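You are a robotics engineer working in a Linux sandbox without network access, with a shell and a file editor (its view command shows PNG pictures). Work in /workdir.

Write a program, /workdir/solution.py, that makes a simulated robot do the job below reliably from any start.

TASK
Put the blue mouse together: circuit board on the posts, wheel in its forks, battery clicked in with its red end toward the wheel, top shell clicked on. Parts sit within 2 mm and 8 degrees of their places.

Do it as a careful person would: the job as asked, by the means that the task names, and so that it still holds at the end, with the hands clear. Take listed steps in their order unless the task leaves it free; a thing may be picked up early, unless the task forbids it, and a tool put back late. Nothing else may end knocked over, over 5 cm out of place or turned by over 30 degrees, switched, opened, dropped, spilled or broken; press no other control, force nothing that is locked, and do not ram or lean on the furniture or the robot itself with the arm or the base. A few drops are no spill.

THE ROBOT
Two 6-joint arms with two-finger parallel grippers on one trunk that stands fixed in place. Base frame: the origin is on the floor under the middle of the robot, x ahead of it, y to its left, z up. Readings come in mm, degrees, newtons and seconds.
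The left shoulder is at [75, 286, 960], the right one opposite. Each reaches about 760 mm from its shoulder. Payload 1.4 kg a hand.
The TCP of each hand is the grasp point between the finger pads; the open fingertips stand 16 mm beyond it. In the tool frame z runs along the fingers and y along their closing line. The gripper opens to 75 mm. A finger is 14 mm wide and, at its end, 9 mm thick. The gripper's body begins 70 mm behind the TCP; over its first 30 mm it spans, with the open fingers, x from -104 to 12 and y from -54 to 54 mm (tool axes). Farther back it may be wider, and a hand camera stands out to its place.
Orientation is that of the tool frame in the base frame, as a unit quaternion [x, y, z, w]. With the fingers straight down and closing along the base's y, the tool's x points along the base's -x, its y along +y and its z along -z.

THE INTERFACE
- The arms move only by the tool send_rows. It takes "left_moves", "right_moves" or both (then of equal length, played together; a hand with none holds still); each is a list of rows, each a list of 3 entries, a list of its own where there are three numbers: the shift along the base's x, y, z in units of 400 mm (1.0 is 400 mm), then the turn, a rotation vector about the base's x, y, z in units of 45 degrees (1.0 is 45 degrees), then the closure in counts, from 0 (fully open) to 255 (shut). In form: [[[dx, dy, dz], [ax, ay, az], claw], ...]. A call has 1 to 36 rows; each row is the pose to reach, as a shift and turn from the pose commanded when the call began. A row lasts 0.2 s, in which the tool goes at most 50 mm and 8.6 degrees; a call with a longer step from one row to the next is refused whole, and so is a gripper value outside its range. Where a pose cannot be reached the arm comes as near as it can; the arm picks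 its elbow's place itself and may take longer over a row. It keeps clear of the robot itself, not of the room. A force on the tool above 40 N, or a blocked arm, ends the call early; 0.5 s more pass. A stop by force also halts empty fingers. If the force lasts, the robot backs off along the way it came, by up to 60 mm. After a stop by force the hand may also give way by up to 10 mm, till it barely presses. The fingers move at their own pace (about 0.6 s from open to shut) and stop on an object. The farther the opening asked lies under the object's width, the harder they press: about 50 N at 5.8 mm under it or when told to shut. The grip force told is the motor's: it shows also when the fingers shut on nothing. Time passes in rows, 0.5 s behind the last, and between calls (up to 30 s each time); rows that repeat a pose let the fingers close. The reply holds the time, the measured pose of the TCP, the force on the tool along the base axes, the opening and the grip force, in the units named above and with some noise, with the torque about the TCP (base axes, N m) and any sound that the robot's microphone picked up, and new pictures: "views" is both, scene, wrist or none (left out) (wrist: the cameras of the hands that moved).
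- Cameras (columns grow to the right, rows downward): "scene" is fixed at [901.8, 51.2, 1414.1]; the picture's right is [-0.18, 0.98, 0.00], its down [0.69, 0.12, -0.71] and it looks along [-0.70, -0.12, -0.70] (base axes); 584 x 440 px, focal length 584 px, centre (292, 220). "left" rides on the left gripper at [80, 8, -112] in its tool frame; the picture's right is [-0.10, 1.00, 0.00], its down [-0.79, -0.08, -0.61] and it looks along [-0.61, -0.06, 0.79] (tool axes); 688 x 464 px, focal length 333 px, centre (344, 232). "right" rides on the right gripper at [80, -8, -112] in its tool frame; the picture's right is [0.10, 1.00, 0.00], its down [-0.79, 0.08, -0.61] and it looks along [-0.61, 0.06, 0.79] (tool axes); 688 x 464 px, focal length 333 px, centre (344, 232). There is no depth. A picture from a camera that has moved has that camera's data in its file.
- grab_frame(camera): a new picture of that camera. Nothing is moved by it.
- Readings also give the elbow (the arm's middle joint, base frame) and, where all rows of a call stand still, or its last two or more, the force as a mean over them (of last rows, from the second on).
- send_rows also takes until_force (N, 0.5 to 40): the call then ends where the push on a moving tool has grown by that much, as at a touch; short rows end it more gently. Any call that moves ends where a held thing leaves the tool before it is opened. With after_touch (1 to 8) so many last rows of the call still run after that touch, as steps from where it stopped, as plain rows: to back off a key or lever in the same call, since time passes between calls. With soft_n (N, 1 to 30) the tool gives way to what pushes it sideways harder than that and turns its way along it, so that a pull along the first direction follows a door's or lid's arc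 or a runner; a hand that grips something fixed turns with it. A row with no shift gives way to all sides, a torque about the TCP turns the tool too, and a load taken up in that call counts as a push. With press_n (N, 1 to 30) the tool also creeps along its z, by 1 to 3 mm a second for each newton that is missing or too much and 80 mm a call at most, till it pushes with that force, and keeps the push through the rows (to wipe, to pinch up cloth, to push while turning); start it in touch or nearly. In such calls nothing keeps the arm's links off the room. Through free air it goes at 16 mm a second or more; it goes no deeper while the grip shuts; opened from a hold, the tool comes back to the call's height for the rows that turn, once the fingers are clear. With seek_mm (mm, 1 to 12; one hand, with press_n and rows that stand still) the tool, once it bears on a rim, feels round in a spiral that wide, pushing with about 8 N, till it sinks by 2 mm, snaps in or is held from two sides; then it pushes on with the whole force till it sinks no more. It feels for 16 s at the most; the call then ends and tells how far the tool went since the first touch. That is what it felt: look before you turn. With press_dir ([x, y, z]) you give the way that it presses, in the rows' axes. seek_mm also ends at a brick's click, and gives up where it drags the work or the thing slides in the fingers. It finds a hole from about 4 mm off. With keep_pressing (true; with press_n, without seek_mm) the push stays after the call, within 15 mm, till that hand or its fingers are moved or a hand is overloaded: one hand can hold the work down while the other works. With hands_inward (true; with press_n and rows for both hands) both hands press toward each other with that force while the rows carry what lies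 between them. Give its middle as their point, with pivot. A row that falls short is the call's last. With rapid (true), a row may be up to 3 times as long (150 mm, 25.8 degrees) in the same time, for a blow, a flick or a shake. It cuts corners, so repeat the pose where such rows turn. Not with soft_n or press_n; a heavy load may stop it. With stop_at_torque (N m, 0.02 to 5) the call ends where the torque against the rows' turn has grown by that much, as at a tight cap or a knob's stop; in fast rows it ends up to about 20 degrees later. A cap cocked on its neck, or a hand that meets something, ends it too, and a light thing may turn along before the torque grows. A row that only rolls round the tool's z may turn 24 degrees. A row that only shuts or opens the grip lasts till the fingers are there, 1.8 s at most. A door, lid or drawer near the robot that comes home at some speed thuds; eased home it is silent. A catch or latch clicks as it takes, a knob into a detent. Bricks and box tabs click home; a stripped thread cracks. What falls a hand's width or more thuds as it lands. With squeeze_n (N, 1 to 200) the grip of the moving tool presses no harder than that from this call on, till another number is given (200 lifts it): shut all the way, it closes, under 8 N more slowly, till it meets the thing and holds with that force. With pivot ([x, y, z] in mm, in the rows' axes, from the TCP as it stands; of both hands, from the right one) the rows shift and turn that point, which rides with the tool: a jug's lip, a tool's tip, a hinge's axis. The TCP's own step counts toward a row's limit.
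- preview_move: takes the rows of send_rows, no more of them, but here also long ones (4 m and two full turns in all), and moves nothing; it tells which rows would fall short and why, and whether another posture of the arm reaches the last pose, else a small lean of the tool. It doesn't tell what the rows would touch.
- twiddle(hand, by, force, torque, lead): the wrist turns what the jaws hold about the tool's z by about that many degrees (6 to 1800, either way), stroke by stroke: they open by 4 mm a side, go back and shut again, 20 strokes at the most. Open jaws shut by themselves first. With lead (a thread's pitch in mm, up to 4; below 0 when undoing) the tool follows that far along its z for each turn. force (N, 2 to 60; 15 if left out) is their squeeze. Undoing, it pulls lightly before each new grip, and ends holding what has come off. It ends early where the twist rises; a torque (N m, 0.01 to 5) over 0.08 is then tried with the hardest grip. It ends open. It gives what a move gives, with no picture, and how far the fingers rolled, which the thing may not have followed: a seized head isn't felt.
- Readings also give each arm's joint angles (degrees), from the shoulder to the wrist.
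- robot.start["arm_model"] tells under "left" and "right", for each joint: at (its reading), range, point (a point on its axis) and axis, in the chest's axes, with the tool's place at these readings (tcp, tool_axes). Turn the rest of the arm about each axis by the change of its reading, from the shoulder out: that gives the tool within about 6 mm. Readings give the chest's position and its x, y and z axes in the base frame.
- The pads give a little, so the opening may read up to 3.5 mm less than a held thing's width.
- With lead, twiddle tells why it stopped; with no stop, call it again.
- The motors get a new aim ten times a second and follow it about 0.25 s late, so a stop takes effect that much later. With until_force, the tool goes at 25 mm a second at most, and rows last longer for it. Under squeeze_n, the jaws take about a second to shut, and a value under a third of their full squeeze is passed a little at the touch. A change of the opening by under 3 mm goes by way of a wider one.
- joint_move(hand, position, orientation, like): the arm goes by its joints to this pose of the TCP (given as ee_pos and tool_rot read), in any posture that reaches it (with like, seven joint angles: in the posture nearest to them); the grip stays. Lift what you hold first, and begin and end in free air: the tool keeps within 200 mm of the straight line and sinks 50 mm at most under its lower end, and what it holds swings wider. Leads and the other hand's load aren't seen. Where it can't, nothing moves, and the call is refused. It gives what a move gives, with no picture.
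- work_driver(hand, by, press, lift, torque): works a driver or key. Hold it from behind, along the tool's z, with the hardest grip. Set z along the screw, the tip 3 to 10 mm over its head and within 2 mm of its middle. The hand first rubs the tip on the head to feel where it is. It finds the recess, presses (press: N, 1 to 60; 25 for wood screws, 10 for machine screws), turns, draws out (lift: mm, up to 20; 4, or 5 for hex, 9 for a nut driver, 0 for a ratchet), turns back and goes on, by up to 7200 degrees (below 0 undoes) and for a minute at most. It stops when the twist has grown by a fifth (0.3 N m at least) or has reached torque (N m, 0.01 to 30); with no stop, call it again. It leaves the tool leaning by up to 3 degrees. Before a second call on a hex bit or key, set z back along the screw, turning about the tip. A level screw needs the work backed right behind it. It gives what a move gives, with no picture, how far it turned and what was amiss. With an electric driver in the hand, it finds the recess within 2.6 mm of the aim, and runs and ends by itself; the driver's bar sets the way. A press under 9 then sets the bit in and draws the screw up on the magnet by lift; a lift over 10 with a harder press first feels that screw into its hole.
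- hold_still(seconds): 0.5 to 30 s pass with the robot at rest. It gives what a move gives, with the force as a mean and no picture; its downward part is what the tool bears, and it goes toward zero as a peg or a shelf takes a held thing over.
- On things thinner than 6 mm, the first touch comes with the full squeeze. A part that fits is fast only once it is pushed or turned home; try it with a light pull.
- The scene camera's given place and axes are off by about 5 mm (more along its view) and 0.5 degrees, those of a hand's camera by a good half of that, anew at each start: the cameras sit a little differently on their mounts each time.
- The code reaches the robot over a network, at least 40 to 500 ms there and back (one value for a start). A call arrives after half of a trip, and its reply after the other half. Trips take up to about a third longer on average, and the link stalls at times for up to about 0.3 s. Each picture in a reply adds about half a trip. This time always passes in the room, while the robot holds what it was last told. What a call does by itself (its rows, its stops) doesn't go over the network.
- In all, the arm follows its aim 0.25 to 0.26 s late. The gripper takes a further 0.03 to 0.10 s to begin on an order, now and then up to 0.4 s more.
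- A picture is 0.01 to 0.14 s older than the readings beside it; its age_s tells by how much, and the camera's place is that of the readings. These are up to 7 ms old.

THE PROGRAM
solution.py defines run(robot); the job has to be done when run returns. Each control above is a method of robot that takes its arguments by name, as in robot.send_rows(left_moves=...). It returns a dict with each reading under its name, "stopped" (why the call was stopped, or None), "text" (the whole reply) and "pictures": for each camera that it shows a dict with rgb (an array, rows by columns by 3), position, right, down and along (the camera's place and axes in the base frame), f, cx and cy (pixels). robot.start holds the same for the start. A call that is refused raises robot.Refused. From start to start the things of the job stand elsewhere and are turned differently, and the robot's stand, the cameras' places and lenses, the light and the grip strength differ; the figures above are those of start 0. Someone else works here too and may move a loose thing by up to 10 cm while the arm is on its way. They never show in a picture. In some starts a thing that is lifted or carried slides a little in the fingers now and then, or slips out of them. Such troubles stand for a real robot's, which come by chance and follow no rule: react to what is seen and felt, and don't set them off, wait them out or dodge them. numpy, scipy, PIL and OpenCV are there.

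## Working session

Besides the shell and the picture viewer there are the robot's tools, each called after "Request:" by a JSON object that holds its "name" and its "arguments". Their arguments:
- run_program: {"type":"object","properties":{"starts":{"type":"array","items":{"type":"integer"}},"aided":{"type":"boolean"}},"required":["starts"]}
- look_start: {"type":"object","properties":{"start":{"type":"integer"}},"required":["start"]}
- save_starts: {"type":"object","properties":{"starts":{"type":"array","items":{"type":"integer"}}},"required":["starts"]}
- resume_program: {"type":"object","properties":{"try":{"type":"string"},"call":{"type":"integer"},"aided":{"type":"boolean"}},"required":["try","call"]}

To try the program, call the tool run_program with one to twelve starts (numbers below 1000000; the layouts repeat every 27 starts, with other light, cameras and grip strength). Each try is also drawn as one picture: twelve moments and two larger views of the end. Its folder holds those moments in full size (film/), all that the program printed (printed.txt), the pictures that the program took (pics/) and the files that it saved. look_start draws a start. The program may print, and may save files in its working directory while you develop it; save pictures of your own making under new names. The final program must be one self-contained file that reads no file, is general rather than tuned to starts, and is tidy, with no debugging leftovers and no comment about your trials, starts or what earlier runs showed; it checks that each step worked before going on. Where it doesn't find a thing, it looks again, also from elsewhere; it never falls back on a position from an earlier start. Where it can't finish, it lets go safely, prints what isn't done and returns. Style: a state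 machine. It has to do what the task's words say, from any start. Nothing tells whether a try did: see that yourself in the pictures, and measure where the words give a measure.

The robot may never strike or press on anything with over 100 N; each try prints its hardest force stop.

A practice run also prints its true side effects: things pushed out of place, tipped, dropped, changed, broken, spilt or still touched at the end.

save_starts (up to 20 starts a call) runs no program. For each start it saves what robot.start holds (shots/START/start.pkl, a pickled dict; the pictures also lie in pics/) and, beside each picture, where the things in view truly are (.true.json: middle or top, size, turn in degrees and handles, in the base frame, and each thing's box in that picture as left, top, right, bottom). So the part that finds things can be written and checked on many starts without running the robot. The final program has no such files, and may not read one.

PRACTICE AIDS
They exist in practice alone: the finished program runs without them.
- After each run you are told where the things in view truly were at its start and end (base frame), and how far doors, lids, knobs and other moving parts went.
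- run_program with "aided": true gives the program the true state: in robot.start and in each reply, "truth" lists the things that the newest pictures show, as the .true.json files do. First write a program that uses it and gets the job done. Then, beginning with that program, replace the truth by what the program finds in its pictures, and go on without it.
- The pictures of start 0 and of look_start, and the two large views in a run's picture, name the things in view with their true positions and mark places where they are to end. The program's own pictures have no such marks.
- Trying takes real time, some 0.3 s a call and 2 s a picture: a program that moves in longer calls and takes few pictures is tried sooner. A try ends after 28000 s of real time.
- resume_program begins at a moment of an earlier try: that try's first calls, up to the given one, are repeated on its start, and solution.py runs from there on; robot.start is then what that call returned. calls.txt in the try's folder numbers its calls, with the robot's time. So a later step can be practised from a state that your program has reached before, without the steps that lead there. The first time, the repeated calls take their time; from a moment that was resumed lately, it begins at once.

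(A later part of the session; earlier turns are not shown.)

```bash
cd /workdir; cat src/c_parts*; cat src/i_work*
```

```text
GREY, WHITE, STEEL, DULL = (100, 106, 110), (215, 215, 205), (175, 172, 160), (120, 120, 116)
GREEN, BLACK, CREAM, RED = (50, 100, 65), (48, 48, 48), (190, 180, 135), (195, 45, 45)
GOLD, ORANGE, BLUE, PALE = (200, 150, 50), (215, 100, 30), (45, 90, 170), (165, 165, 160)
DARK, TAUPE, SAND = (25, 30, 45), (120, 112, 102), (160, 152, 142)

# Each part's x points to the mouse's right, its y to the mouse's front (the wheel's end), its z up.
STATIONS = 58 * np.array([-1, -.965, -.91, -.83, -.72, -.55, -.3, 0, .3, .55, .72, .83, .91, .965, 1])


def half_width(y):
    return 29.05 * (1 - np.abs(y / 59.55) ** 3.17) ** (1 / 3.17)


def bottom_shell():
    model = Model()
    outline = mirrored(np.c_[half_width(STATIONS), STATIONS])
    inside = outline * (0.88, 0.94)
    model.loft([at_height(outline, 0), at_height(outline, 7.1), at_height(inside, 7.1), at_height(inside, 1)], GREY)
    outer, inner = (mirrored(np.vstack([np.multiply(quarter, (1, -1)), quarter[-2::-1]])) for quarter in (
        [(12.4, 55.2), (17.0, 52.1), (21.5, 45.2), (25.3, 30.3), (26.4, 0)],
        [(11.8, 53.7), (15.7, 51.3), (20.0, 44.9), (23.8, 30.3), (24.9, 0)]))
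    model.loft([at_height(outer, 1.2), at_height(outer, 11), at_height(inner, 11), at_height(inner, 2)], GREY)
    for side in (-1, 1):
        model.lathe((side * 12, 15, 0), Z, [(3.35, 2), (3.35, 5.1)], GREY, 12)
        model.lathe((side * 12, 15, 0), Z, [(1.55, 5.1), (1.55, 9.8), (0.3, 12.5)], [DULL, DULL, STEEL, STEEL], 10)
        for span in ((-49.8, -35.1), (-9.2, 5.4)):
            model.box((side * 8.4, side * 9.65), span, (2, 9.6), GREY)
    model.box((-12, 12), (40.5, 43.4), (2, 5.1), GREY)
    for span in ((-50.3, -48.8), (3.4, 5.9)):
        model.box((-7.3, 7.3), span, (2, 15.1), [DULL, DULL, STEEL])
    for xs, ys in (((-4.15, 4.15), (-5.85, -4.05)), ((-0.9, 0.9), (-9.1, -0.8)), ((-3.7, 3.7), (-40.8, -39.1))):
        model.box(xs, ys, (2, 2.1), WHITE)
    return model.finish()


def circuit_board():
    model = Model()
    holes = [circle(2.18, 12, (side * 12, -13))[::-1] for side in (-1, 1)]
    model.plate([rounded((-17.5, 17.5), (-18, 18), 2.1), *holes], (0, 1.6), GREEN)
    model.box((-5.5, 5.5), (-16, -8), (1.6, 4.05), BLACK)
    model.lathe((0, -12, 0), Z, [(1.5, 4.05), (1.5, 4.25)], GOLD, 12)
    for side in (-1, 1):
        model.box((side * 10.3, side * 16.25), (2.6, 15.4), (1.6, 8), BLACK)
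        model.box((side * 11.75, side * 14.8), (11.25, 12.8), (8, 8.95), RED)
        model.box((side * 4.2, side * 7.6), (1, 11.05), (1.6, 13.9), CREAM)
        for end in (-1, 1):
            model.loft([at_height(np.multiply([(x, y), (7.6, y), (7.6, 5.05), (x, 5.05)], (side, end)) + (0, 6), z)
                        for x, y, z in ((4.2, 1.8, 12.9), (4.2, 1.8, 15.8), (5.55, 3.8, 18.4))], CREAM)
    return model.finish(clarity=0.65, likeness=0.73, size_doubt=0.004)


def scroll_wheel():
    model = Model()
    model.lathe((0, 0, 0), X, [(11.85, -3.4), (11.85, 3.4)], ORANGE, 28)
    for side in (-1, 1):
        model.lathe((0, 0, 0), X, [(8.7, side * 3.42), (7.2, side * 4.1)], PALE)
        model.lathe((0, 0, 0), X, [(1.4, side * 4.1), (1.4, side * 8.7)], STEEL, 10)
    return model.finish(clarity=0.85, likeness=0.96, size_doubt=0.015, exact=np.abs(model.points[:, 0]) < 8)


def battery_cell():
    model = Model()
    model.lathe((0, 0, 0), Y, [(5.7, -25), (6.77, -24.9), (6.77, 10.1), (6.77, 24), (2.6, 24), (2.6, 25.4)],
                [STEEL, BLACK, BLACK, RED, RED, STEEL, STEEL], 24)
    return model.finish(clarity=0.9, likeness=0.87, size_doubt=0.012)


def top_shell():
    crest = [14.9, 18.5, 21.4, 24.55, 26.2, 27.9, 27.85, 26.85, 25.05, 22.8, 20.6, 18.45, 16.7, 14.6, 12.6]
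    across = np.cos(np.linspace(0, np.pi, 21))
    across = np.r_[1, np.sign(across) * np.abs(across) ** 0.8, -1]

    def surface(x, y):
        x, y = np.broadcast_arrays(x, y)
        dome = (1 - np.minimum(1, np.abs(x / half_width(y))) ** 2.6) ** (1 / 2.6)
        return np.c_[x, y, 7.7 + (np.interp(y, STATIONS, crest) - 7.7) * dome]

    def section(y):
        points = surface(across * half_width(y), y)
        points[[0, -1], 2] = 0
        return points

    model = Model()
    model.loft([section(y) for y in STATIONS], BLUE)
    model.seam(section(2.1)[1:-1])
    for span in ((2.1, 21.2), (46.9, 57)):
        model.seam(surface(0, np.linspace(*span, 4)))
    model.loft([surface([-4.4, 4.4, 4.4, -4.4], y) + np.outer([-0.3, -0.3, 0.25, 0.25], Z)
                for y in np.linspace(21.2, 46.9, 5)], DARK)
    return model.finish(clarity=0.75, likeness=0.97, size_doubt=0.008)


def screw_tub():
    model = Model()
    outline = circle(1, 32)
    outline /= (np.abs(outline) ** 5).sum(1, keepdims=True) ** (1 / 5)
    model.loft([at_height(outline * (69.7 - inset, 58.5 - inset), z)
                for inset, z in ((11, 0), (0, 53), (3.7, 53), (14.7, 3))], [TAUPE, TAUPE, SAND, TAUPE, TAUPE])
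    return model.finish(clarity=0.85, size_doubt=0.01)


# Cuts through a finger: tool z, front and back x, thickness at front and back, gap to the pad's plane.
FINGER = np.array([(16, 3.4, -7.2, 2.7, 2, 0), (13, 3.2, -10.2, 3.5, 3, 0), (8, 3.4, -15.1, 4.2, 4, 0),
                   (0, 3.4, -22.5, 5.7, 5, 0.2), (-10, 3.2, -31.5, 7.5, 6, 0.8), (-25, 3.7, -45, 13, 8, 1.7),
                   (-45, 3.3, -60.5, 22, 10, 2.4), (-68, 10, -90, 23, 12, 3.5)])


def gripper(opening):
    model = Model()
    for side in (-1, 1):
        model.loft([np.array([(x, side * (opening / 2 + y), z)
                              for x, y in ((front, gap), (front, thick), (back, thin), (back, gap))])
                    for z, front, back, thick, thin, gap in FINGER], BLACK)
    model.box((-100, 10), (-54, 54), (-100, -68), BLACK)
    return model.finish(clarity=0.82, exact=model.points[:, 2] > -50)


@dataclasses.dataclass
class Hold:
    """A place on a part for the fingertips."""
    point: tuple
    width: float            # between the pads
    room: float             # the fingers open this much wider
    give: float             # they may stop this much higher
    across: int = 0         # the part's axis along which they close
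    cost: float = 0
    pitches: tuple = range(-45, 11, 5)                  # degrees by which the fingers' backs may be lowered
    leans: tuple = (0, -4, 4, -8, 8, -13, 13)           # and by which they may lean to a side
    spare: bool = False     # good only for moving the part to where another hold can be had


@dataclasses.dataclass(eq=False)
class Part:
    name: str
    model: Model
    hue: tuple = None       # middle, spread (degrees) and least saturation of its colour
    area: float = 0         # of that colour, seen from above
    patch: tuple = None     # the middle of that colour
    rest: float = 0         # height of its origin over the bench when it lies there
    lean: float = 3         # degrees by which it may lean as it lies
    axis: int = None        # it looks the same when it is turned about this axis
    seat: tuple = None      # its origin when it is in place, in the bottom shell's axes
    entry: float = 0        # height over the seat at which it can first touch
    holds: tuple = ()
    clicks: bool = False

    def __post_init__(self):
        self.low, self.high = self.model.points.min(0), self.model.points.max(0)
        self.centre = (self.low + self.high) / 2
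        self.patch = self.centre if self.patch is None else np.array(self.patch)
        self.corners = np.array(list(itertools.product(*zip(self.low, self.high))))

    def spreads(self, shift, angle):
        return spreads(shift, np.broadcast_to(angle, 3) * (np.arange(3) != self.axis))


TUB = Part("tub of screws", screw_tub(), patch=(0, 0, 6), rest=-4, lean=0.3)
BASE = Part("bottom shell", bottom_shell(), area=5000, rest=0.8, lean=0.3)
BOARD = Part("circuit board", circuit_board(), (145, 40, 0.09), 900, lean=20, seat=(0, 28, 5.1), entry=7.4,
             holds=(Hold((0, 6, 10.8), 15.2, 12, 2.5, pitches=range(-45, 16, 5)),
                    Hold((0, 6, 8), 10, 13, 3.5, across=1, cost=0.7, pitches=range(-45, 16, 5))))
WHEEL = Part("wheel", scroll_wheel(), (20, 11, 0.5), 250, rest=13, axis=0, seat=(0, 34, 20.4), entry=14,
             holds=(Hold((0, 0, 6), 8.2, 16, 2.5),
                    Hold((0, 0, -7), 24.2, 10, 2.5, across=1, pitches=(0, -15, 18, 25, -45), leans=(0,), spare=True)))
BATTERY = Part("battery", battery_cell(), (358, 11, 0.42), 190, (0, 17, 0), rest=7, axis=1, seat=(0, -22.7, 9),
               entry=13, clicks=True,
               holds=(Hold((0, 0, -3.2), 13.9, 11, 2.5, pitches=range(-45, 1, 5)),
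                      Hold((0, 0, -3.2), 50.4, 12, 2.5, across=1, pitches=(0, -15), leans=(0,), spare=True)))
TOP = Part("top shell", top_shell(), (217, 16, 0.35), 5500, seat=(0, 0, 7.1), entry=25.5, clicks=True,
           holds=tuple(Hold((0, y, 2.5), 58, 6, 2.2, cost=(y / 14) ** 2) for y in (0, -12, 12, -24)))
ORDER = (BOARD, WHEEL, BATTERY, TOP)


@functools.cache
def assembled(parts):
    """The bottom shell with these parts in place, as one model."""
    model = Model()
    model.include(BASE.model, 0)
    for part in parts:
        model.include(part.model, part.seat)
    return model.finish(clarity=0.88 if parts else 1)


# ---------------------------------------------------------------- looking and moving

SIDES = {"left": 1, "right": -1}


class Trouble(Exception):
    """A step has not worked."""


class Workplace:
    """The arms and cameras, used in terms of where things truly are."""

    def __init__(self, robot):
        self.robot = robot
        self.arms = {side: Arm(robot, side) for side in SIDES}
        self.overview = Picture(robot.start["pictures"]["scene"])
        names = [part.name for part in (TUB, BASE, *ORDER)] + [side + " fingers" for side in SIDES]
        self.belief = Belief(self.arms, self.overview.frame, names)
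        for side in SIDES:
            self.belief.put(side + " fingers", np.eye(4), 0, side)
        self.known, self.fallen, self.parked = set(), set(), set()
        self.seated, self.held = (), None
        self.side = "left"
        self.picture, self.camera = self.overview, "scene camera"

    @property
    def arm(self):
        return self.arms[self.side]

    @property
    def tool(self):
        return self.belief[self.side]

    @property
    def level(self):
        return self.belief["bench"][2, 3]

    def place_of(self, part):
        return self.belief[part.name]

    # ---- looking

    def look(self):
        """Takes a picture with the working hand's camera; empty fingers in it show how the camera sits."""
        self.picture = Picture(self.robot.grab_frame(camera=self.side)["pictures"][self.side])
        self.camera = self.side + " camera"
        self.arm.sharpen(self.picture.frame @ inverse(self.arm.mount))
        self.belief.advance(self.side)
        if not self.held:
            fingers = Sighting(self.belief, self.picture, self.camera, self.side + " fingers",
                               gripper(self.arm.opening)).seek()
            if fingers.score > CLEAR and fingers.surprise < 5:
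                fingers.accept()

    def look_over(self, afresh=False):
        """Turns to the scene camera's picture: the last one, or a new one with the arms out of the way."""
        if afresh:
            self.park()
            self.overview = Picture(self.robot.grab_frame(camera="scene")["pictures"]["scene"])
        self.picture, self.camera = self.overview, "scene camera"

    def model_of(self, part):
        return assembled(self.seated) if part is BASE else part.model

    def in_the_way(self, part):
        """The other models that may hide some of the part, in the camera's axes."""
        others = [(other.model, other.name) for other in self.known - {part, BASE, *self.seated}]
        if BASE in self.known - {part}:
            others.append((assembled(tuple(other for other in self.seated if other is not part)), BASE.name))
        if self.picture is not self.overview:
            others.append((gripper(self.arm.opening), self.side))
        return [(model, self.belief.between(self.camera, name).frame) for model, name in others]

    def spot(self, part, *slacks, expected=True):
        """Fits a known part in the newest picture, with ever more slack; tells whether it is there."""
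        others, best = self.in_the_way(part), None
        for slack in slacks or (0,):
            sighting = Sighting(self.belief, self.picture, self.camera, part.name, self.model_of(part),
                                others, slack).seek()
            least = PLAUSIBLE if expected and sighting.surprise < 3 else SURE
            if sighting.score > least and sighting.surprise < 6 and sighting.fit.count > 30:
                if best is None or sighting.merit > best.merit + 0.03:
                    best = sighting
            if best and best.score > CLEAR and best.surprise < 3:
                break
            expected = False
        if best:
            best.accept()
        return best is not None

    def patches(self, part, near, radius):
        """Where the newest picture shows something like the part, likeliest first."""
        found = blobs(self.picture, self.belief[self.camera], part)
        return [place for _, place in sorted(found, key=lambda blob: blob[0] + np.linalg.norm(blob[1] - near) / radius)]

    def identify(self, part, places, least=SURE - 0.05):
        """Tries to recognise the part at one of these places in the newest picture, and from then on knows it."""
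        camera, others = self.belief[self.camera], self.in_the_way(part)
        lean = 20 if part in self.fallen else part.lean
        best = None
        for place in places:
            fit = recognise(self.picture, camera, part, self.model_of(part), place, lean, others)
            if fit.count > 40 and fit.score > least:
                best, least = fit, fit.score
            if least > CLEAR:
                break
        if best is None:
            return False
        frame = camera @ best.frame
        if part is WHEEL and frame[:3, 0] @ self.place_of(BASE)[:3, 0] < 0:
            frame = frame @ pose(rot=turn(np.pi * Z))
        if lean < 10:
            frame = pose(frame[:3, 3], turn(heading(frame) * Z))
        elif part.axis is not None:
            frame = upright(frame, part.axis)
        rest = -min(part.model.points @ frame[2, :3]) if part in self.fallen else part.rest
        height = self.level + rest + 0.15 * lean
        frame[:3, 3] += (frame[:3, 3] - camera[:3, 3]) * (height - frame[2, 3]) / (frame[2, 3] - camera[2, 3])
        rise = 0.3 if part is BASE else 8 if part in self.fallen else 1 + 0.15 * lean
        self.belief.put(part.name, inverse(self.belief["bench"]) @ frame,
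                        part.spreads((15, 15, rise), (lean, lean, 6)), "bench")
        self.known.add(part)
        if not self.spot(part, expected=False) and part is not TUB:
            self.known.discard(part)
        return part in self.known

    def notice(self, parts):
        """Brings up to date which of these loose parts lie in the newest picture, and where."""
        middle = self.tool[:3, 3]
        for part in parts:
            if part in self.known and self.in_view(part) and not self.spot(part, 0, part.spreads(5, 5)):
                self.known.discard(part)
            if part not in self.known:
                near = [place for place in self.patches(part, middle, 150)[:1] if np.linalg.norm(place - middle) < 190]
                self.identify(part, near)

    def take_bearings(self):
        """Uses the large things in the newest picture to tell where the camera is."""
        for part in (BASE, TUB):
            if part in self.known and self.in_view(part):
                self.spot(part, expected=False)

    def in_view(self, part):
        seen = apply(self.belief.between(self.camera, part.name).frame, part.centre)
        pixel = self.picture.project(seen)
        hand = Drawing(self.picture, [(gripper(self.arm.opening), self.belief.between(self.camera, self.side).frame)])
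        return seen[2] < 320 and self.picture.contains(pixel, 20) and hand.cast(pixel[None])[0][0] < 0

    def free_spots(self, part):
        """Places near the bottom shell, on the plain surface that it lies on, that have room for the part."""
        offsets = np.stack(np.meshgrid(*[np.arange(-170.0, 171, 2)] * 2, [0.0]), -1)[:, :, 0]
        places = apply(self.place_of(BASE) @ pose(-BASE.rest * Z), offsets)
        pixels = self.overview.project(apply(inverse(self.belief["scene camera"]), places))
        grey = cv2.GaussianBlur(self.overview.read(pixels).mean(2), (0, 0), 1)
        rough = cv2.morphologyEx(grey, cv2.MORPH_GRADIENT, np.ones((3, 3))) > 0.13 * grey
        plain = np.uint8(~rough & self.overview.contains(pixels))
        labels, distance = cv2.connectedComponents(plain)[1], np.linalg.norm(offsets, axis=2)
        surface = np.bincount(labels[(plain > 0) & (np.abs(distance - 50) < 10)], minlength=1).argmax()
        room = 2 * cv2.distanceTransform(np.uint8(labels == surface) * plain * (distance < 168), cv2.DIST_L2, 5)
        radius, spots = np.linalg.norm(part.corners[:, :2], axis=1).max(), []
        for _ in range(4):
            row, column = np.unravel_index(room.argmax(), room.shape)
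            if room[row, column] > radius and clearance(places[row, column, None], self.boxes(part)) > radius:
                spots.append(places[row, column] + (part.rest - (part is WHEEL)) * Z)
            room[np.linalg.norm(offsets - offsets[row, column], axis=2) < 35] = 0
        return spots

    # ---- moving

    def boxes(self, *ignored):
        """What the hand must keep clear of."""
        return [BEAM] + [(self.place_of(part), part.low, part.high) for part in self.known - {self.held, *ignored}]

    def outline(self):
        """Points on the underside of the hand and of what it holds, in the tool's axes."""
        points = hand_points(round(self.arm.opening))
        if self.held:
            points = np.vstack([points, apply(self.belief.frames[self.held.name], self.held.corners)])
        return points

    def use(self, side):
        """Makes this the working hand; the other one gets out of the way."""
        for self.side in SIDES.keys() - {side}:
            self.park()
        self.side = side

    def park(self):
        if self.side not in self.parked:
            self.travel(pose((250, 310 * SIDES[self.side], 980), DOWN))
            self.parked.add(self.side)

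    def raised(self, frame, height, near):
        """Joint angles for a pose lifted to a height, with the fingers swung outward if need be."""
        place = frame[:3, 3] + max(height - frame[2, 3], 0) * Z
        sideways = unit(np.cross(place - self.arm.pivots[0], Z))
        for swing in np.arange(0, 31, 5) * DEG:
            joints = self.belief.joints_for(self.side, pose(place, turn(swing * sideways) @ frame[:3, :3]), near)
            if np.isfinite(strain(self.arm, joints)):
                return joints
        return near

    def travel(self, goal):
        """Goes up, across and down to a pose, as low as is clear of everything known."""
        end = self.belief.joints_for(self.side, goal)
        if end is None:
            raise Trouble("a pose is out of reach")
        points, boxes, start, level = self.outline(), self.boxes(), self.tool, self.level
        lowest = level + 130 if max(start[2, 3], goal[2, 3]) > level + 180 else min(start[2, 3], goal[2, 3])
        for height in np.arange(lowest, max(lowest, level + 200) + 1, 15):
            route = [self.raised(start, height, self.arm.joints), self.raised(goal, height, end)]
            swept = np.vstack([apply(self.belief.tool_at(self.side, joints), points)
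                               for joints in np.linspace(*route, 16)])
            if min(clearance(swept, boxes), swept[:, 2].min() - level - 18) > 22:
                break
        self.parked.discard(self.side)
        self.check(self.arm.follow([*route, end]))
        if self.arm.adrift:
            self.arm.anchor()

    def check(self, reply):
        if reply["stopped"]:
            raise Trouble("the arm was stopped: " + str(reply["stopped"]))
        if "out of reach" in reply["text"]:
            raise Trouble("the arm fell short of a pose")

    def miss(self, goal):
        """How far the fingertips are from where they would be at the goal."""
        return apply(goal, FINGERTIP) - apply(self.tool, FINGERTIP)

    def shift(self, goal):
        """Moves the command by as much as the tool is from the goal."""
        arm = self.arm
        joints = self.belief.joints_for(self.side, goal, arm.joints)
        if joints is not None:
            joints = arm.solve(arm.forward(joints)[0] @ inverse(arm.forward(arm.joints)[0]) @ arm.aim, joints)
        if joints is None:
            raise Trouble("a pose is out of reach")
        self.check(arm.follow([joints], 12))

    def touches(self):
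        """Whether the tool bears on something below it."""
        lead = -self.arm.lead()[2]
        return lead > 10 or lead > 4.5 and self.arm.force[2] > 2.2

    def steer(self, goal, across, upright, tries=3):
        """Brings the tool to a pose nearby, to within so many mm across and in height."""
        before = np.zeros(3)
        for _ in range(tries):
            miss, step = self.miss(goal), difference(self.tool, goal)
            share = 0.5 if miss @ before < -0.4 * before @ before else 0.9      # less after an overshoot
            if miss[2] < 0 and self.touches():
                break
            if np.linalg.norm(step[3:]) > 1.5 * DEG:
                self.shift(nudge(self.tool, share * step))
            elif np.hypot(*miss[:2]) > across or abs(miss[2]) > upright:
                miss[2] *= abs(miss[2]) > upright
                self.shift(pose(share * miss) @ self.tool)
            else:
                break
            before = miss

    def descend(self, goal, beyond):
        """Goes down the vertical through the goal until the tool touches; tells whether it has."""
        while not self.touches() and self.miss(goal)[2] < beyond:
            self.shift(pose(np.r_[0.6 * np.clip(self.miss(goal)[:2], -1.5, 1.5), -2.5]) @ self.tool)
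        return self.touches()

    def push(self, force):
        """Bears straight down with this force."""
        self.check(self.arm.exert(-force * self.tool[2, :3], FINGERTIP))

    def relax(self):
        """Takes the load off the arm without moving it."""
        for _ in range(3):
            lead = self.arm.lead()
            if lead[2] < -1.5 or np.hypot(*lead[:2]) > 3:
                self.arm.exert(np.zeros(3), FINGERTIP)

    def rise(self, height):
        self.shift(pose(height * Z) @ self.tool)

    def grip(self, opening):
        self.arm.claw = int(np.clip(round(255 * (1 - opening / 75)), 0, 255))
        self.arm.send([self.arm.aim] * 4)

    def viewpoint(self, place, distance, spin):
        """The hand and the pose from which a place on the bench is most easily seen, past what is held."""
        choices = []
        asides = (-75, 75) if self.held is TOP else (0,)
        for side, pitch, aside, share in itertools.product([self.side] if self.held else SIDES, range(0, -50, -10),
                                                           asides, (1, 0)):
            toward = place - self.arms[side].pivots[0]
            rot = turn((np.arctan2(toward[1], toward[0]) + share * spin) * Z) @ DOWN @ turn(pitch * DEG * Y)
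            goal = pose(place, rot) @ pose(aside * Y - FINGERTIP - distance * Z)
            cost = strain(self.arms[side], self.belief.joints_for(side, goal)) + (pitch / 20) ** 2
            cost += (max(25 - clearance(apply(goal, hand_points(75)), self.boxes()), 0) / 5) ** 2
            choices.append((cost + (side != self.side) + 5 * (1 - share), side, goal))
        return min(choices, key=lambda choice: choice[0])

    def peer(self, place, distance, spin=0.0):
        """Looks at a place with a hand's camera; tells whether that could be done."""
        cost, side, goal = self.viewpoint(place, distance, spin)
        if np.isfinite(cost):
            self.use(side)
            self.arm.claw = 255 if self.held else 0
            self.travel(goal)
            self.look()
        return np.isfinite(cost)
```

```bash
cd /workdir; cat src/j_task*
```

```text
# ---------------------------------------------------------------- the job

AHEAD = np.array([410, 50, BENCH_HEIGHT])
NEAR, FAR = 85, 170                                     # from the fingertips to what is looked at
BASE_SLACKS = BASE.spreads((4, 4, 0), (0, 0, 4)), BASE.spreads(5, (2, 2, 4))
PATIENCE = 16                                           # setbacks for each part
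NUDGES = ((0, 0), (0, -0.8), (0, 0.8), (0, 0), (0.7, 0), (-0.7, 0))     # from the seat, for each try with one grasp
PRESSING = (5, 7, 9, 12, 15, 19, 23, 28)                # N


class Assembly:
    """The state machine. Each state is a method that returns the next one."""

    def __init__(self, robot):
        self.work = Workplace(robot)
        self.belief = self.work.belief
        self.part = BASE
        self.grasp = self.source = self.stopover = None
        self.failed, self.missed, self.tries = [], [], 0        # kinds of grasp that failed at the seat, or the source
        self.setbacks = collections.Counter()

    def run(self):
        state = self.survey
        while state:
            try:
                state = self.step(state)
            except (Trouble, self.work.robot.Refused) as trouble:
                print(f"Setback with the {self.part.name}: {trouble}.")
                self.setbacks[self.part] += 1
                excess = self.setbacks[self.part] - PATIENCE
                state = self.recover if excess <= 0 else self.give_up if excess <= 3 else None
        missing = [part.name for part in ORDER if part not in self.work.seated]
        print("Not done: " + ", ".join(missing) + "." if missing else "The mouse is put together.")

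    def step(self, state):
        return state()

    # ---- finding things

    @property
    def home(self):
        return self.work.place_of(BASE)[:3, 3] if BASE.name in self.belief.frames else AHEAD

    def leads(self, part):
        """Places where the part may be: where it was, what the scene camera shows, then a sweep of the bench."""
        work, home = self.work, self.home
        if part.name in self.belief.frames:
            yield np.r_[apply(work.place_of(part), part.patch)[:2], work.level + part.rest + part.patch[2]]
        else:
            work.look_over()
            yield from work.patches(part, home, 150)[:2]
        work.look_over(afresh=True)
        yield from work.patches(part, home, 150)[:3]
        for offset in ((0, 0), (-60, 170), (0, -170), (-150, 0), (110, 0)):
            if work.peer(home + (*offset, 0), FAR):
                yield from work.patches(part, home, 150)[:2]

    def examine(self, part, lead, distance, least=SURE - 0.05):
        """Looks for the part at a place; after a setback it does so from another side."""
        work = self.work
        work.known.discard(part)
        if not work.peer(lead, distance, (0, 0, 50, -50)[self.setbacks[self.part] % 4] * DEG):
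            return False
        places = [place for place in work.patches(part, lead, 60) if np.linalg.norm(place - lead) < 130]
        return work.identify(part, [*places[:2], lead], least)

    def search(self, part):
        """Follows the leads. Away from the mouse tall things may stand, so there the hand first stays high."""
        work, tried = self.work, []
        for lead in self.leads(part):
            away = np.linalg.norm(lead - self.home)
            if away > 380 or any(np.linalg.norm(lead - place) < 30 for place in tried):
                continue
            tried.append(lead)
            if away > 235 or BASE.name not in self.belief.frames:
                if not self.examine(part, lead, FAR, PLAUSIBLE):
                    continue
                lead = apply(work.place_of(part), part.patch)
            if self.examine(part, lead, NEAR):
                work.take_bearings()
                work.notice([other for other in ORDER if other not in (part, work.held, *work.seated)])
                return
        raise Trouble(f"the {part.name} was not found")

    def offset(self, part):
        """How far the part is from its seat: across and above in mm, and turned in degrees."""
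        frame = self.belief.between(BASE.name, part.name).frame
        step = difference(pose(part.seat), frame if part.axis is None else upright(frame, part.axis))
        return np.array([np.hypot(*step[:2]), step[2], np.linalg.norm(step[3:]) / DEG])

    def sits(self, part, allowance=1.0):
        """Whether the newest picture shows the part in its seat."""
        seen = self.work.spot(part, part.spreads(0.3, 0.5), part.spreads(4, 8))
        return seen and (self.offset(part) < allowance * np.array([2, 2, 7])).all()

    # ---- the held part

    def target(self, gap=0.0):
        """Where the part is to go, or so far above that."""
        if self.stopover is not None:
            return pose(gap * Z) @ self.stopover
        return self.work.place_of(BASE) @ pose(np.add(self.part.seat, (*NUDGES[self.tries], gap)))

    def tool_for(self, gap):
        return self.target(gap) @ inverse(self.belief.frames[self.part.name])

    @property
    def gap(self):
        """How high the held part is over its target."""
        return -self.work.miss(self.tool_for(0))[2]

    def has_part(self, wider=2.5):
        return -6 < self.work.arm.opening - self.grasp.hold.width < wider

    def glance(self):
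        """Takes a picture to follow the part in the fingers; tells whether it was seen there."""
        work, part = self.work, self.part
        if not self.has_part():
            raise Trouble("it has slipped out of the fingers")
        work.look()
        return work.spot(part, part.spreads((0.2, 0.2, 0.2), 0.3), part.spreads(4, (12, 12, 3)))

    def let_go(self, parent):
        work, part = self.work, self.part
        self.belief.attach(part.name, parent)
        self.belief.loosen(part.name, part.spreads(1.5, 3))
        work.held = None
        work.grip(self.grasp.opening)

    def find_stopover(self, firsts):
        """The easiest way to lay the part down with one of these grasps so that it can go on to its seat."""
        work, part = self.work, self.part
        planner = Planner(self.belief, part, self.failed)
        seconds = planner.shortlist(work.place_of(BASE) @ pose(part.seat), work.boxes(part, BASE, *work.seated), True)
        return planner.detour(firsts, seconds, work.free_spots(part), work.boxes(part))

    # ---- the states

    def survey(self):
        work = self.work
        work.look_over()
        work.identify(TUB, work.patches(TUB, AHEAD, 400)[:3], least=0.3)
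        self.search(BASE)
        work.look_over()
        work.spot(BASE, expected=False)
        return self.choose

    def choose(self):
        part = next((part for part in ORDER if part not in self.work.seated), None)
        if part is None:
            return self.finish
        if part is not self.part:
            self.part, self.failed = part, []
        return self.find

    def find(self):
        self.grasp = None
        self.search(self.part)
        return self.inspect if (self.offset(self.part) < (2, 2, 7)).all() and not self.part.clicks else self.plan

    def plan(self):
        work, part = self.work, self.part
        if self.source is None or np.linalg.norm((work.place_of(part) - self.source)[:3, 3]) > 8:
            self.missed = []
        self.source, self.stopover, self.tries = work.place_of(part), None, 0
        planner = Planner(self.belief, part, self.failed + self.missed)
        around_seat = work.boxes(part, BASE, *work.seated)
        for around in (work.boxes(part), around_seat, work.boxes(BASE, *ORDER)):
            cost, self.grasp = planner.direct(self.source, around, self.target(), around_seat)
            if cost > 7 + 2 * len(self.failed):
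                longer, grasp, stopover = self.find_stopover(planner.shortlist(self.source, around, False))
                if longer + 5 < cost:
                    self.grasp, self.stopover = grasp, stopover
            if self.grasp:
                self.missed.append(self.grasp.kind)
                return self.reach
        raise Trouble("there is no way to grasp it")

    def reach(self):
        """Goes down round the part. If it is hidden from here time and again, the things near it are the guide."""
        work, part, grasp = self.work, self.part, self.grasp
        again = self.missed.count(grasp.kind) > 1

        def over(gap):
            return pose(gap * Z) @ work.place_of(part) @ grasp.tool()

        work.use(grasp.side)
        work.grip(grasp.opening)
        doubt = self.belief.doubt(self.belief.between(work.side, part.name))
        high = HOVER + min(1.5 * np.sqrt(doubt[2, 2]), 25)
        work.travel(over(high))
        for gap, across, upright in ((high, 8, 10), (20, 1.5, 3), (0, 1, 1.5)):
            work.steer(over(gap), across, upright)
            work.look()
            if gap == high or again:
                work.take_bearings()
            if not work.spot(part, 0, part.spreads(5, 5)) and not again:
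                raise Trouble("it is not seen where it lay")
        work.steer(over(0), 1.2, 1.5)
        blocked = -work.miss(over(0))[2] > grasp.hold.give
        if work.touches():
            work.relax()
        if blocked and part is not TOP:
            raise Trouble("something is in the fingers' way")
        return self.make_room if blocked else self.pick

    def make_room(self):
        """Slides the top shell toward the bottom one, with the fingertips above the rim that it lies against."""
        work = self.work
        work.grip(self.grasp.opening)
        above = pose(12 * Z) @ work.place_of(TOP) @ self.grasp.tool()
        inward = above[:3, 1] * np.sign(above[:3, 1] @ (self.home - above[:3, 3]))
        for push in (0, 16, 12):
            work.steer(pose(push * inward) @ above, 2, 1.5)
        raise Trouble("there was no room for a finger beside it")

    def pick(self):
        work, part, hold = self.work, self.part, self.grasp.hold
        work.grip(0)
        for _ in range(2):
            if work.arm.opening > hold.width + 0.4:             # a rim or the part's stand has been caught as well
                if part is TOP:
                    return self.make_room
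                work.grip(self.grasp.opening)
                work.steer(pose(2.2 * Z) @ work.tool, 1.2, 0.8, 4)
                work.grip(0)
        if not self.has_part(0.5):
            work.fallen.add(part)
            raise Trouble("the fingers have not closed on it")
        work.held = part
        self.belief.attach(part.name, work.side)
        frame, across = self.belief.frames[part.name], hold.across
        normal = frame[:3, across] * np.sign(frame[1, across])
        frame = pose(FINGERTIP, turn(np.cross(normal, Y))) @ pose(-FINGERTIP) @ frame
        frame[1, 3] -= apply(frame, hold.point)[1]
        square = np.arange(3) == across
        self.belief.put(part.name, frame, part.spreads(np.where(square, 0.4, 1.5), np.where(square, 4, 1.5)), work.side)
        work.rise(35)
        if not self.glance():
            self.tries = len(NUDGES) - 1
            raise Trouble("it is not seen in the fingers")
        return self.carry

    def carry(self):
        """Brings the part over its target. The top shell hides that, so the hand first stops beside it."""
        work, part = self.work, self.part
        if self.stopover is not None:
            work.travel(self.tool_for(HOVER))
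            return self.set_down
        stop = self.tool_for(HOVER)
        if part is TOP:
            beside = [pose(side * work.place_of(BASE)[:3, 0] + 8 * Z) @ stop for side in (-75, 75)]
            stop = min(beside, key=lambda goal: strain(work.arm, self.belief.joints_for(work.side, goal))
                       + np.linalg.norm(work.miss(goal)) / 50)
        work.travel(stop)
        self.glance()
        if not work.spot(BASE, 0, *BASE_SLACKS):
            self.search(BASE)
            raise Trouble("the bottom shell was not where it had been")
        if part is TOP:
            work.travel(self.tool_for(HOVER))
        return self.align

    def align(self):
        work, part = self.work, self.part
        if np.linalg.norm(difference(inverse(self.belief.frames[part.name]), self.grasp.tool(held=True))[3:]) > 22 * DEG:
            self.tries = len(NUDGES) - 1
            raise Trouble("it has turned in the fingers")
        for gap, across in ((part.entry + 17, 1.5), (part.entry + 6, 0.7)):
            work.steer(self.tool_for(gap), across, 2.5, 4)
            self.glance()
            if part is TOP:
                work.spot(BASE)
            elif not work.spot(BASE, 0, *BASE_SLACKS):
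                raise Trouble("the bottom shell is not seen")
        work.steer(self.tool_for(gap), 0.5, 3, 4)
        return self.insert

    def insert(self):
        work, part = self.work, self.part
        work.arm.snapped = False
        if not work.descend(self.tool_for(0), 6):
            raise Trouble("it has not met its seat")
        at_touch = self.gap
        for force in PRESSING:
            seated = work.arm.snapped and force > 7 if part.clicks else self.gap < 0.5
            if seated or force > 9 and (self.gap > 7 or not part.clicks):
                break
            work.push(force)
        work.relax()
        gap = min(self.gap, at_touch + 1)
        if not self.has_part():
            raise Trouble("it has slipped out of the fingers")
        if not (work.arm.snapped if part.clicks else gap < 2.2):
            raise Trouble(f"it has stopped {gap:.0f} mm above its seat")
        return self.release

    def release(self):
        work, part = self.work, self.part
        self.let_go(BASE.name)
        if part.clicks:
            work.seated += (part,)
        work.rise(25)
        work.arm.claw = 0
        work.rise(20)
        return self.choose if part is TOP else self.inspect

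    def inspect(self):
        """Checks the part, and those put in before it, from where the hand is and if need be from elsewhere."""
        work, part = self.work, self.part
        doubtful = [other for other in {part, *work.seated} if not other.clicks]
        for spin in (None, 0, 60 * DEG):
            if spin is None:
                work.look()
            else:
                work.peer(self.home, 70, spin)
            if not work.spot(BASE, BASE.spreads((0.7, 0.7, 0.3), (0, 0, 0.7)), *BASE_SLACKS):
                self.search(BASE)
            doubtful = [other for other in doubtful if not self.sits(other, 1 if other is part else 1.7)]
            if not doubtful:
                break
        work.seated = tuple(other for other in ORDER if other in {part, *work.seated} and other not in doubtful)
        work.fallen.update(doubtful)
        if doubtful:
            raise Trouble("not seated: " + ", ".join(other.name for other in doubtful))
        self.belief.attach(part.name, BASE.name)
        return self.choose

    def set_down(self):
        work = self.work
        self.glance()
        work.steer(self.tool_for(12), 2, 3)
        work.descend(self.tool_for(0), 15)
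        work.relax()
        self.let_go("bench")
        work.rise(35)
        return self.choose

    def recover(self):
        """Backs off. A part that is still held is tried again, or laid down to be grasped anew."""
        work, part = self.work, self.part
        work.relax()
        if work.held and not self.has_part():
            work.fallen.add(part)
            self.let_go("bench")
        elif self.grasp and not work.held:
            work.grip(self.grasp.opening)
        height = apply(work.tool, work.outline())[:, 2].min() - work.level
        if height < 35:
            work.rise(45 - height)
        if not work.held:
            return self.choose if BASE in work.known else self.survey
        self.tries += 1
        if self.tries >= len(NUDGES):
            self.tries = 0
            self.failed.append(self.grasp.kind)
            stopover = self.find_stopover([(0, self.grasp)])[2]
            self.stopover = self.source if stopover is None else stopover
        return self.carry

    def give_up(self):
        """Lays down what is held: where it came from or, failing that, right where the hand is."""
        work = self.work
        work.relax()
        if work.held:
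            if self.setbacks[self.part] == PATIENCE + 1:
                self.stopover = self.source
                work.travel(self.tool_for(HOVER))
            work.descend(work.tool, work.tool[2, 3] - work.level)
            work.relax()
            self.let_go("bench")
            work.rise(35)
        return self.finish

    def finish(self):
        self.work.use(self.work.side)
        self.work.park()


def run(robot):
    Assembly(robot).run()
```

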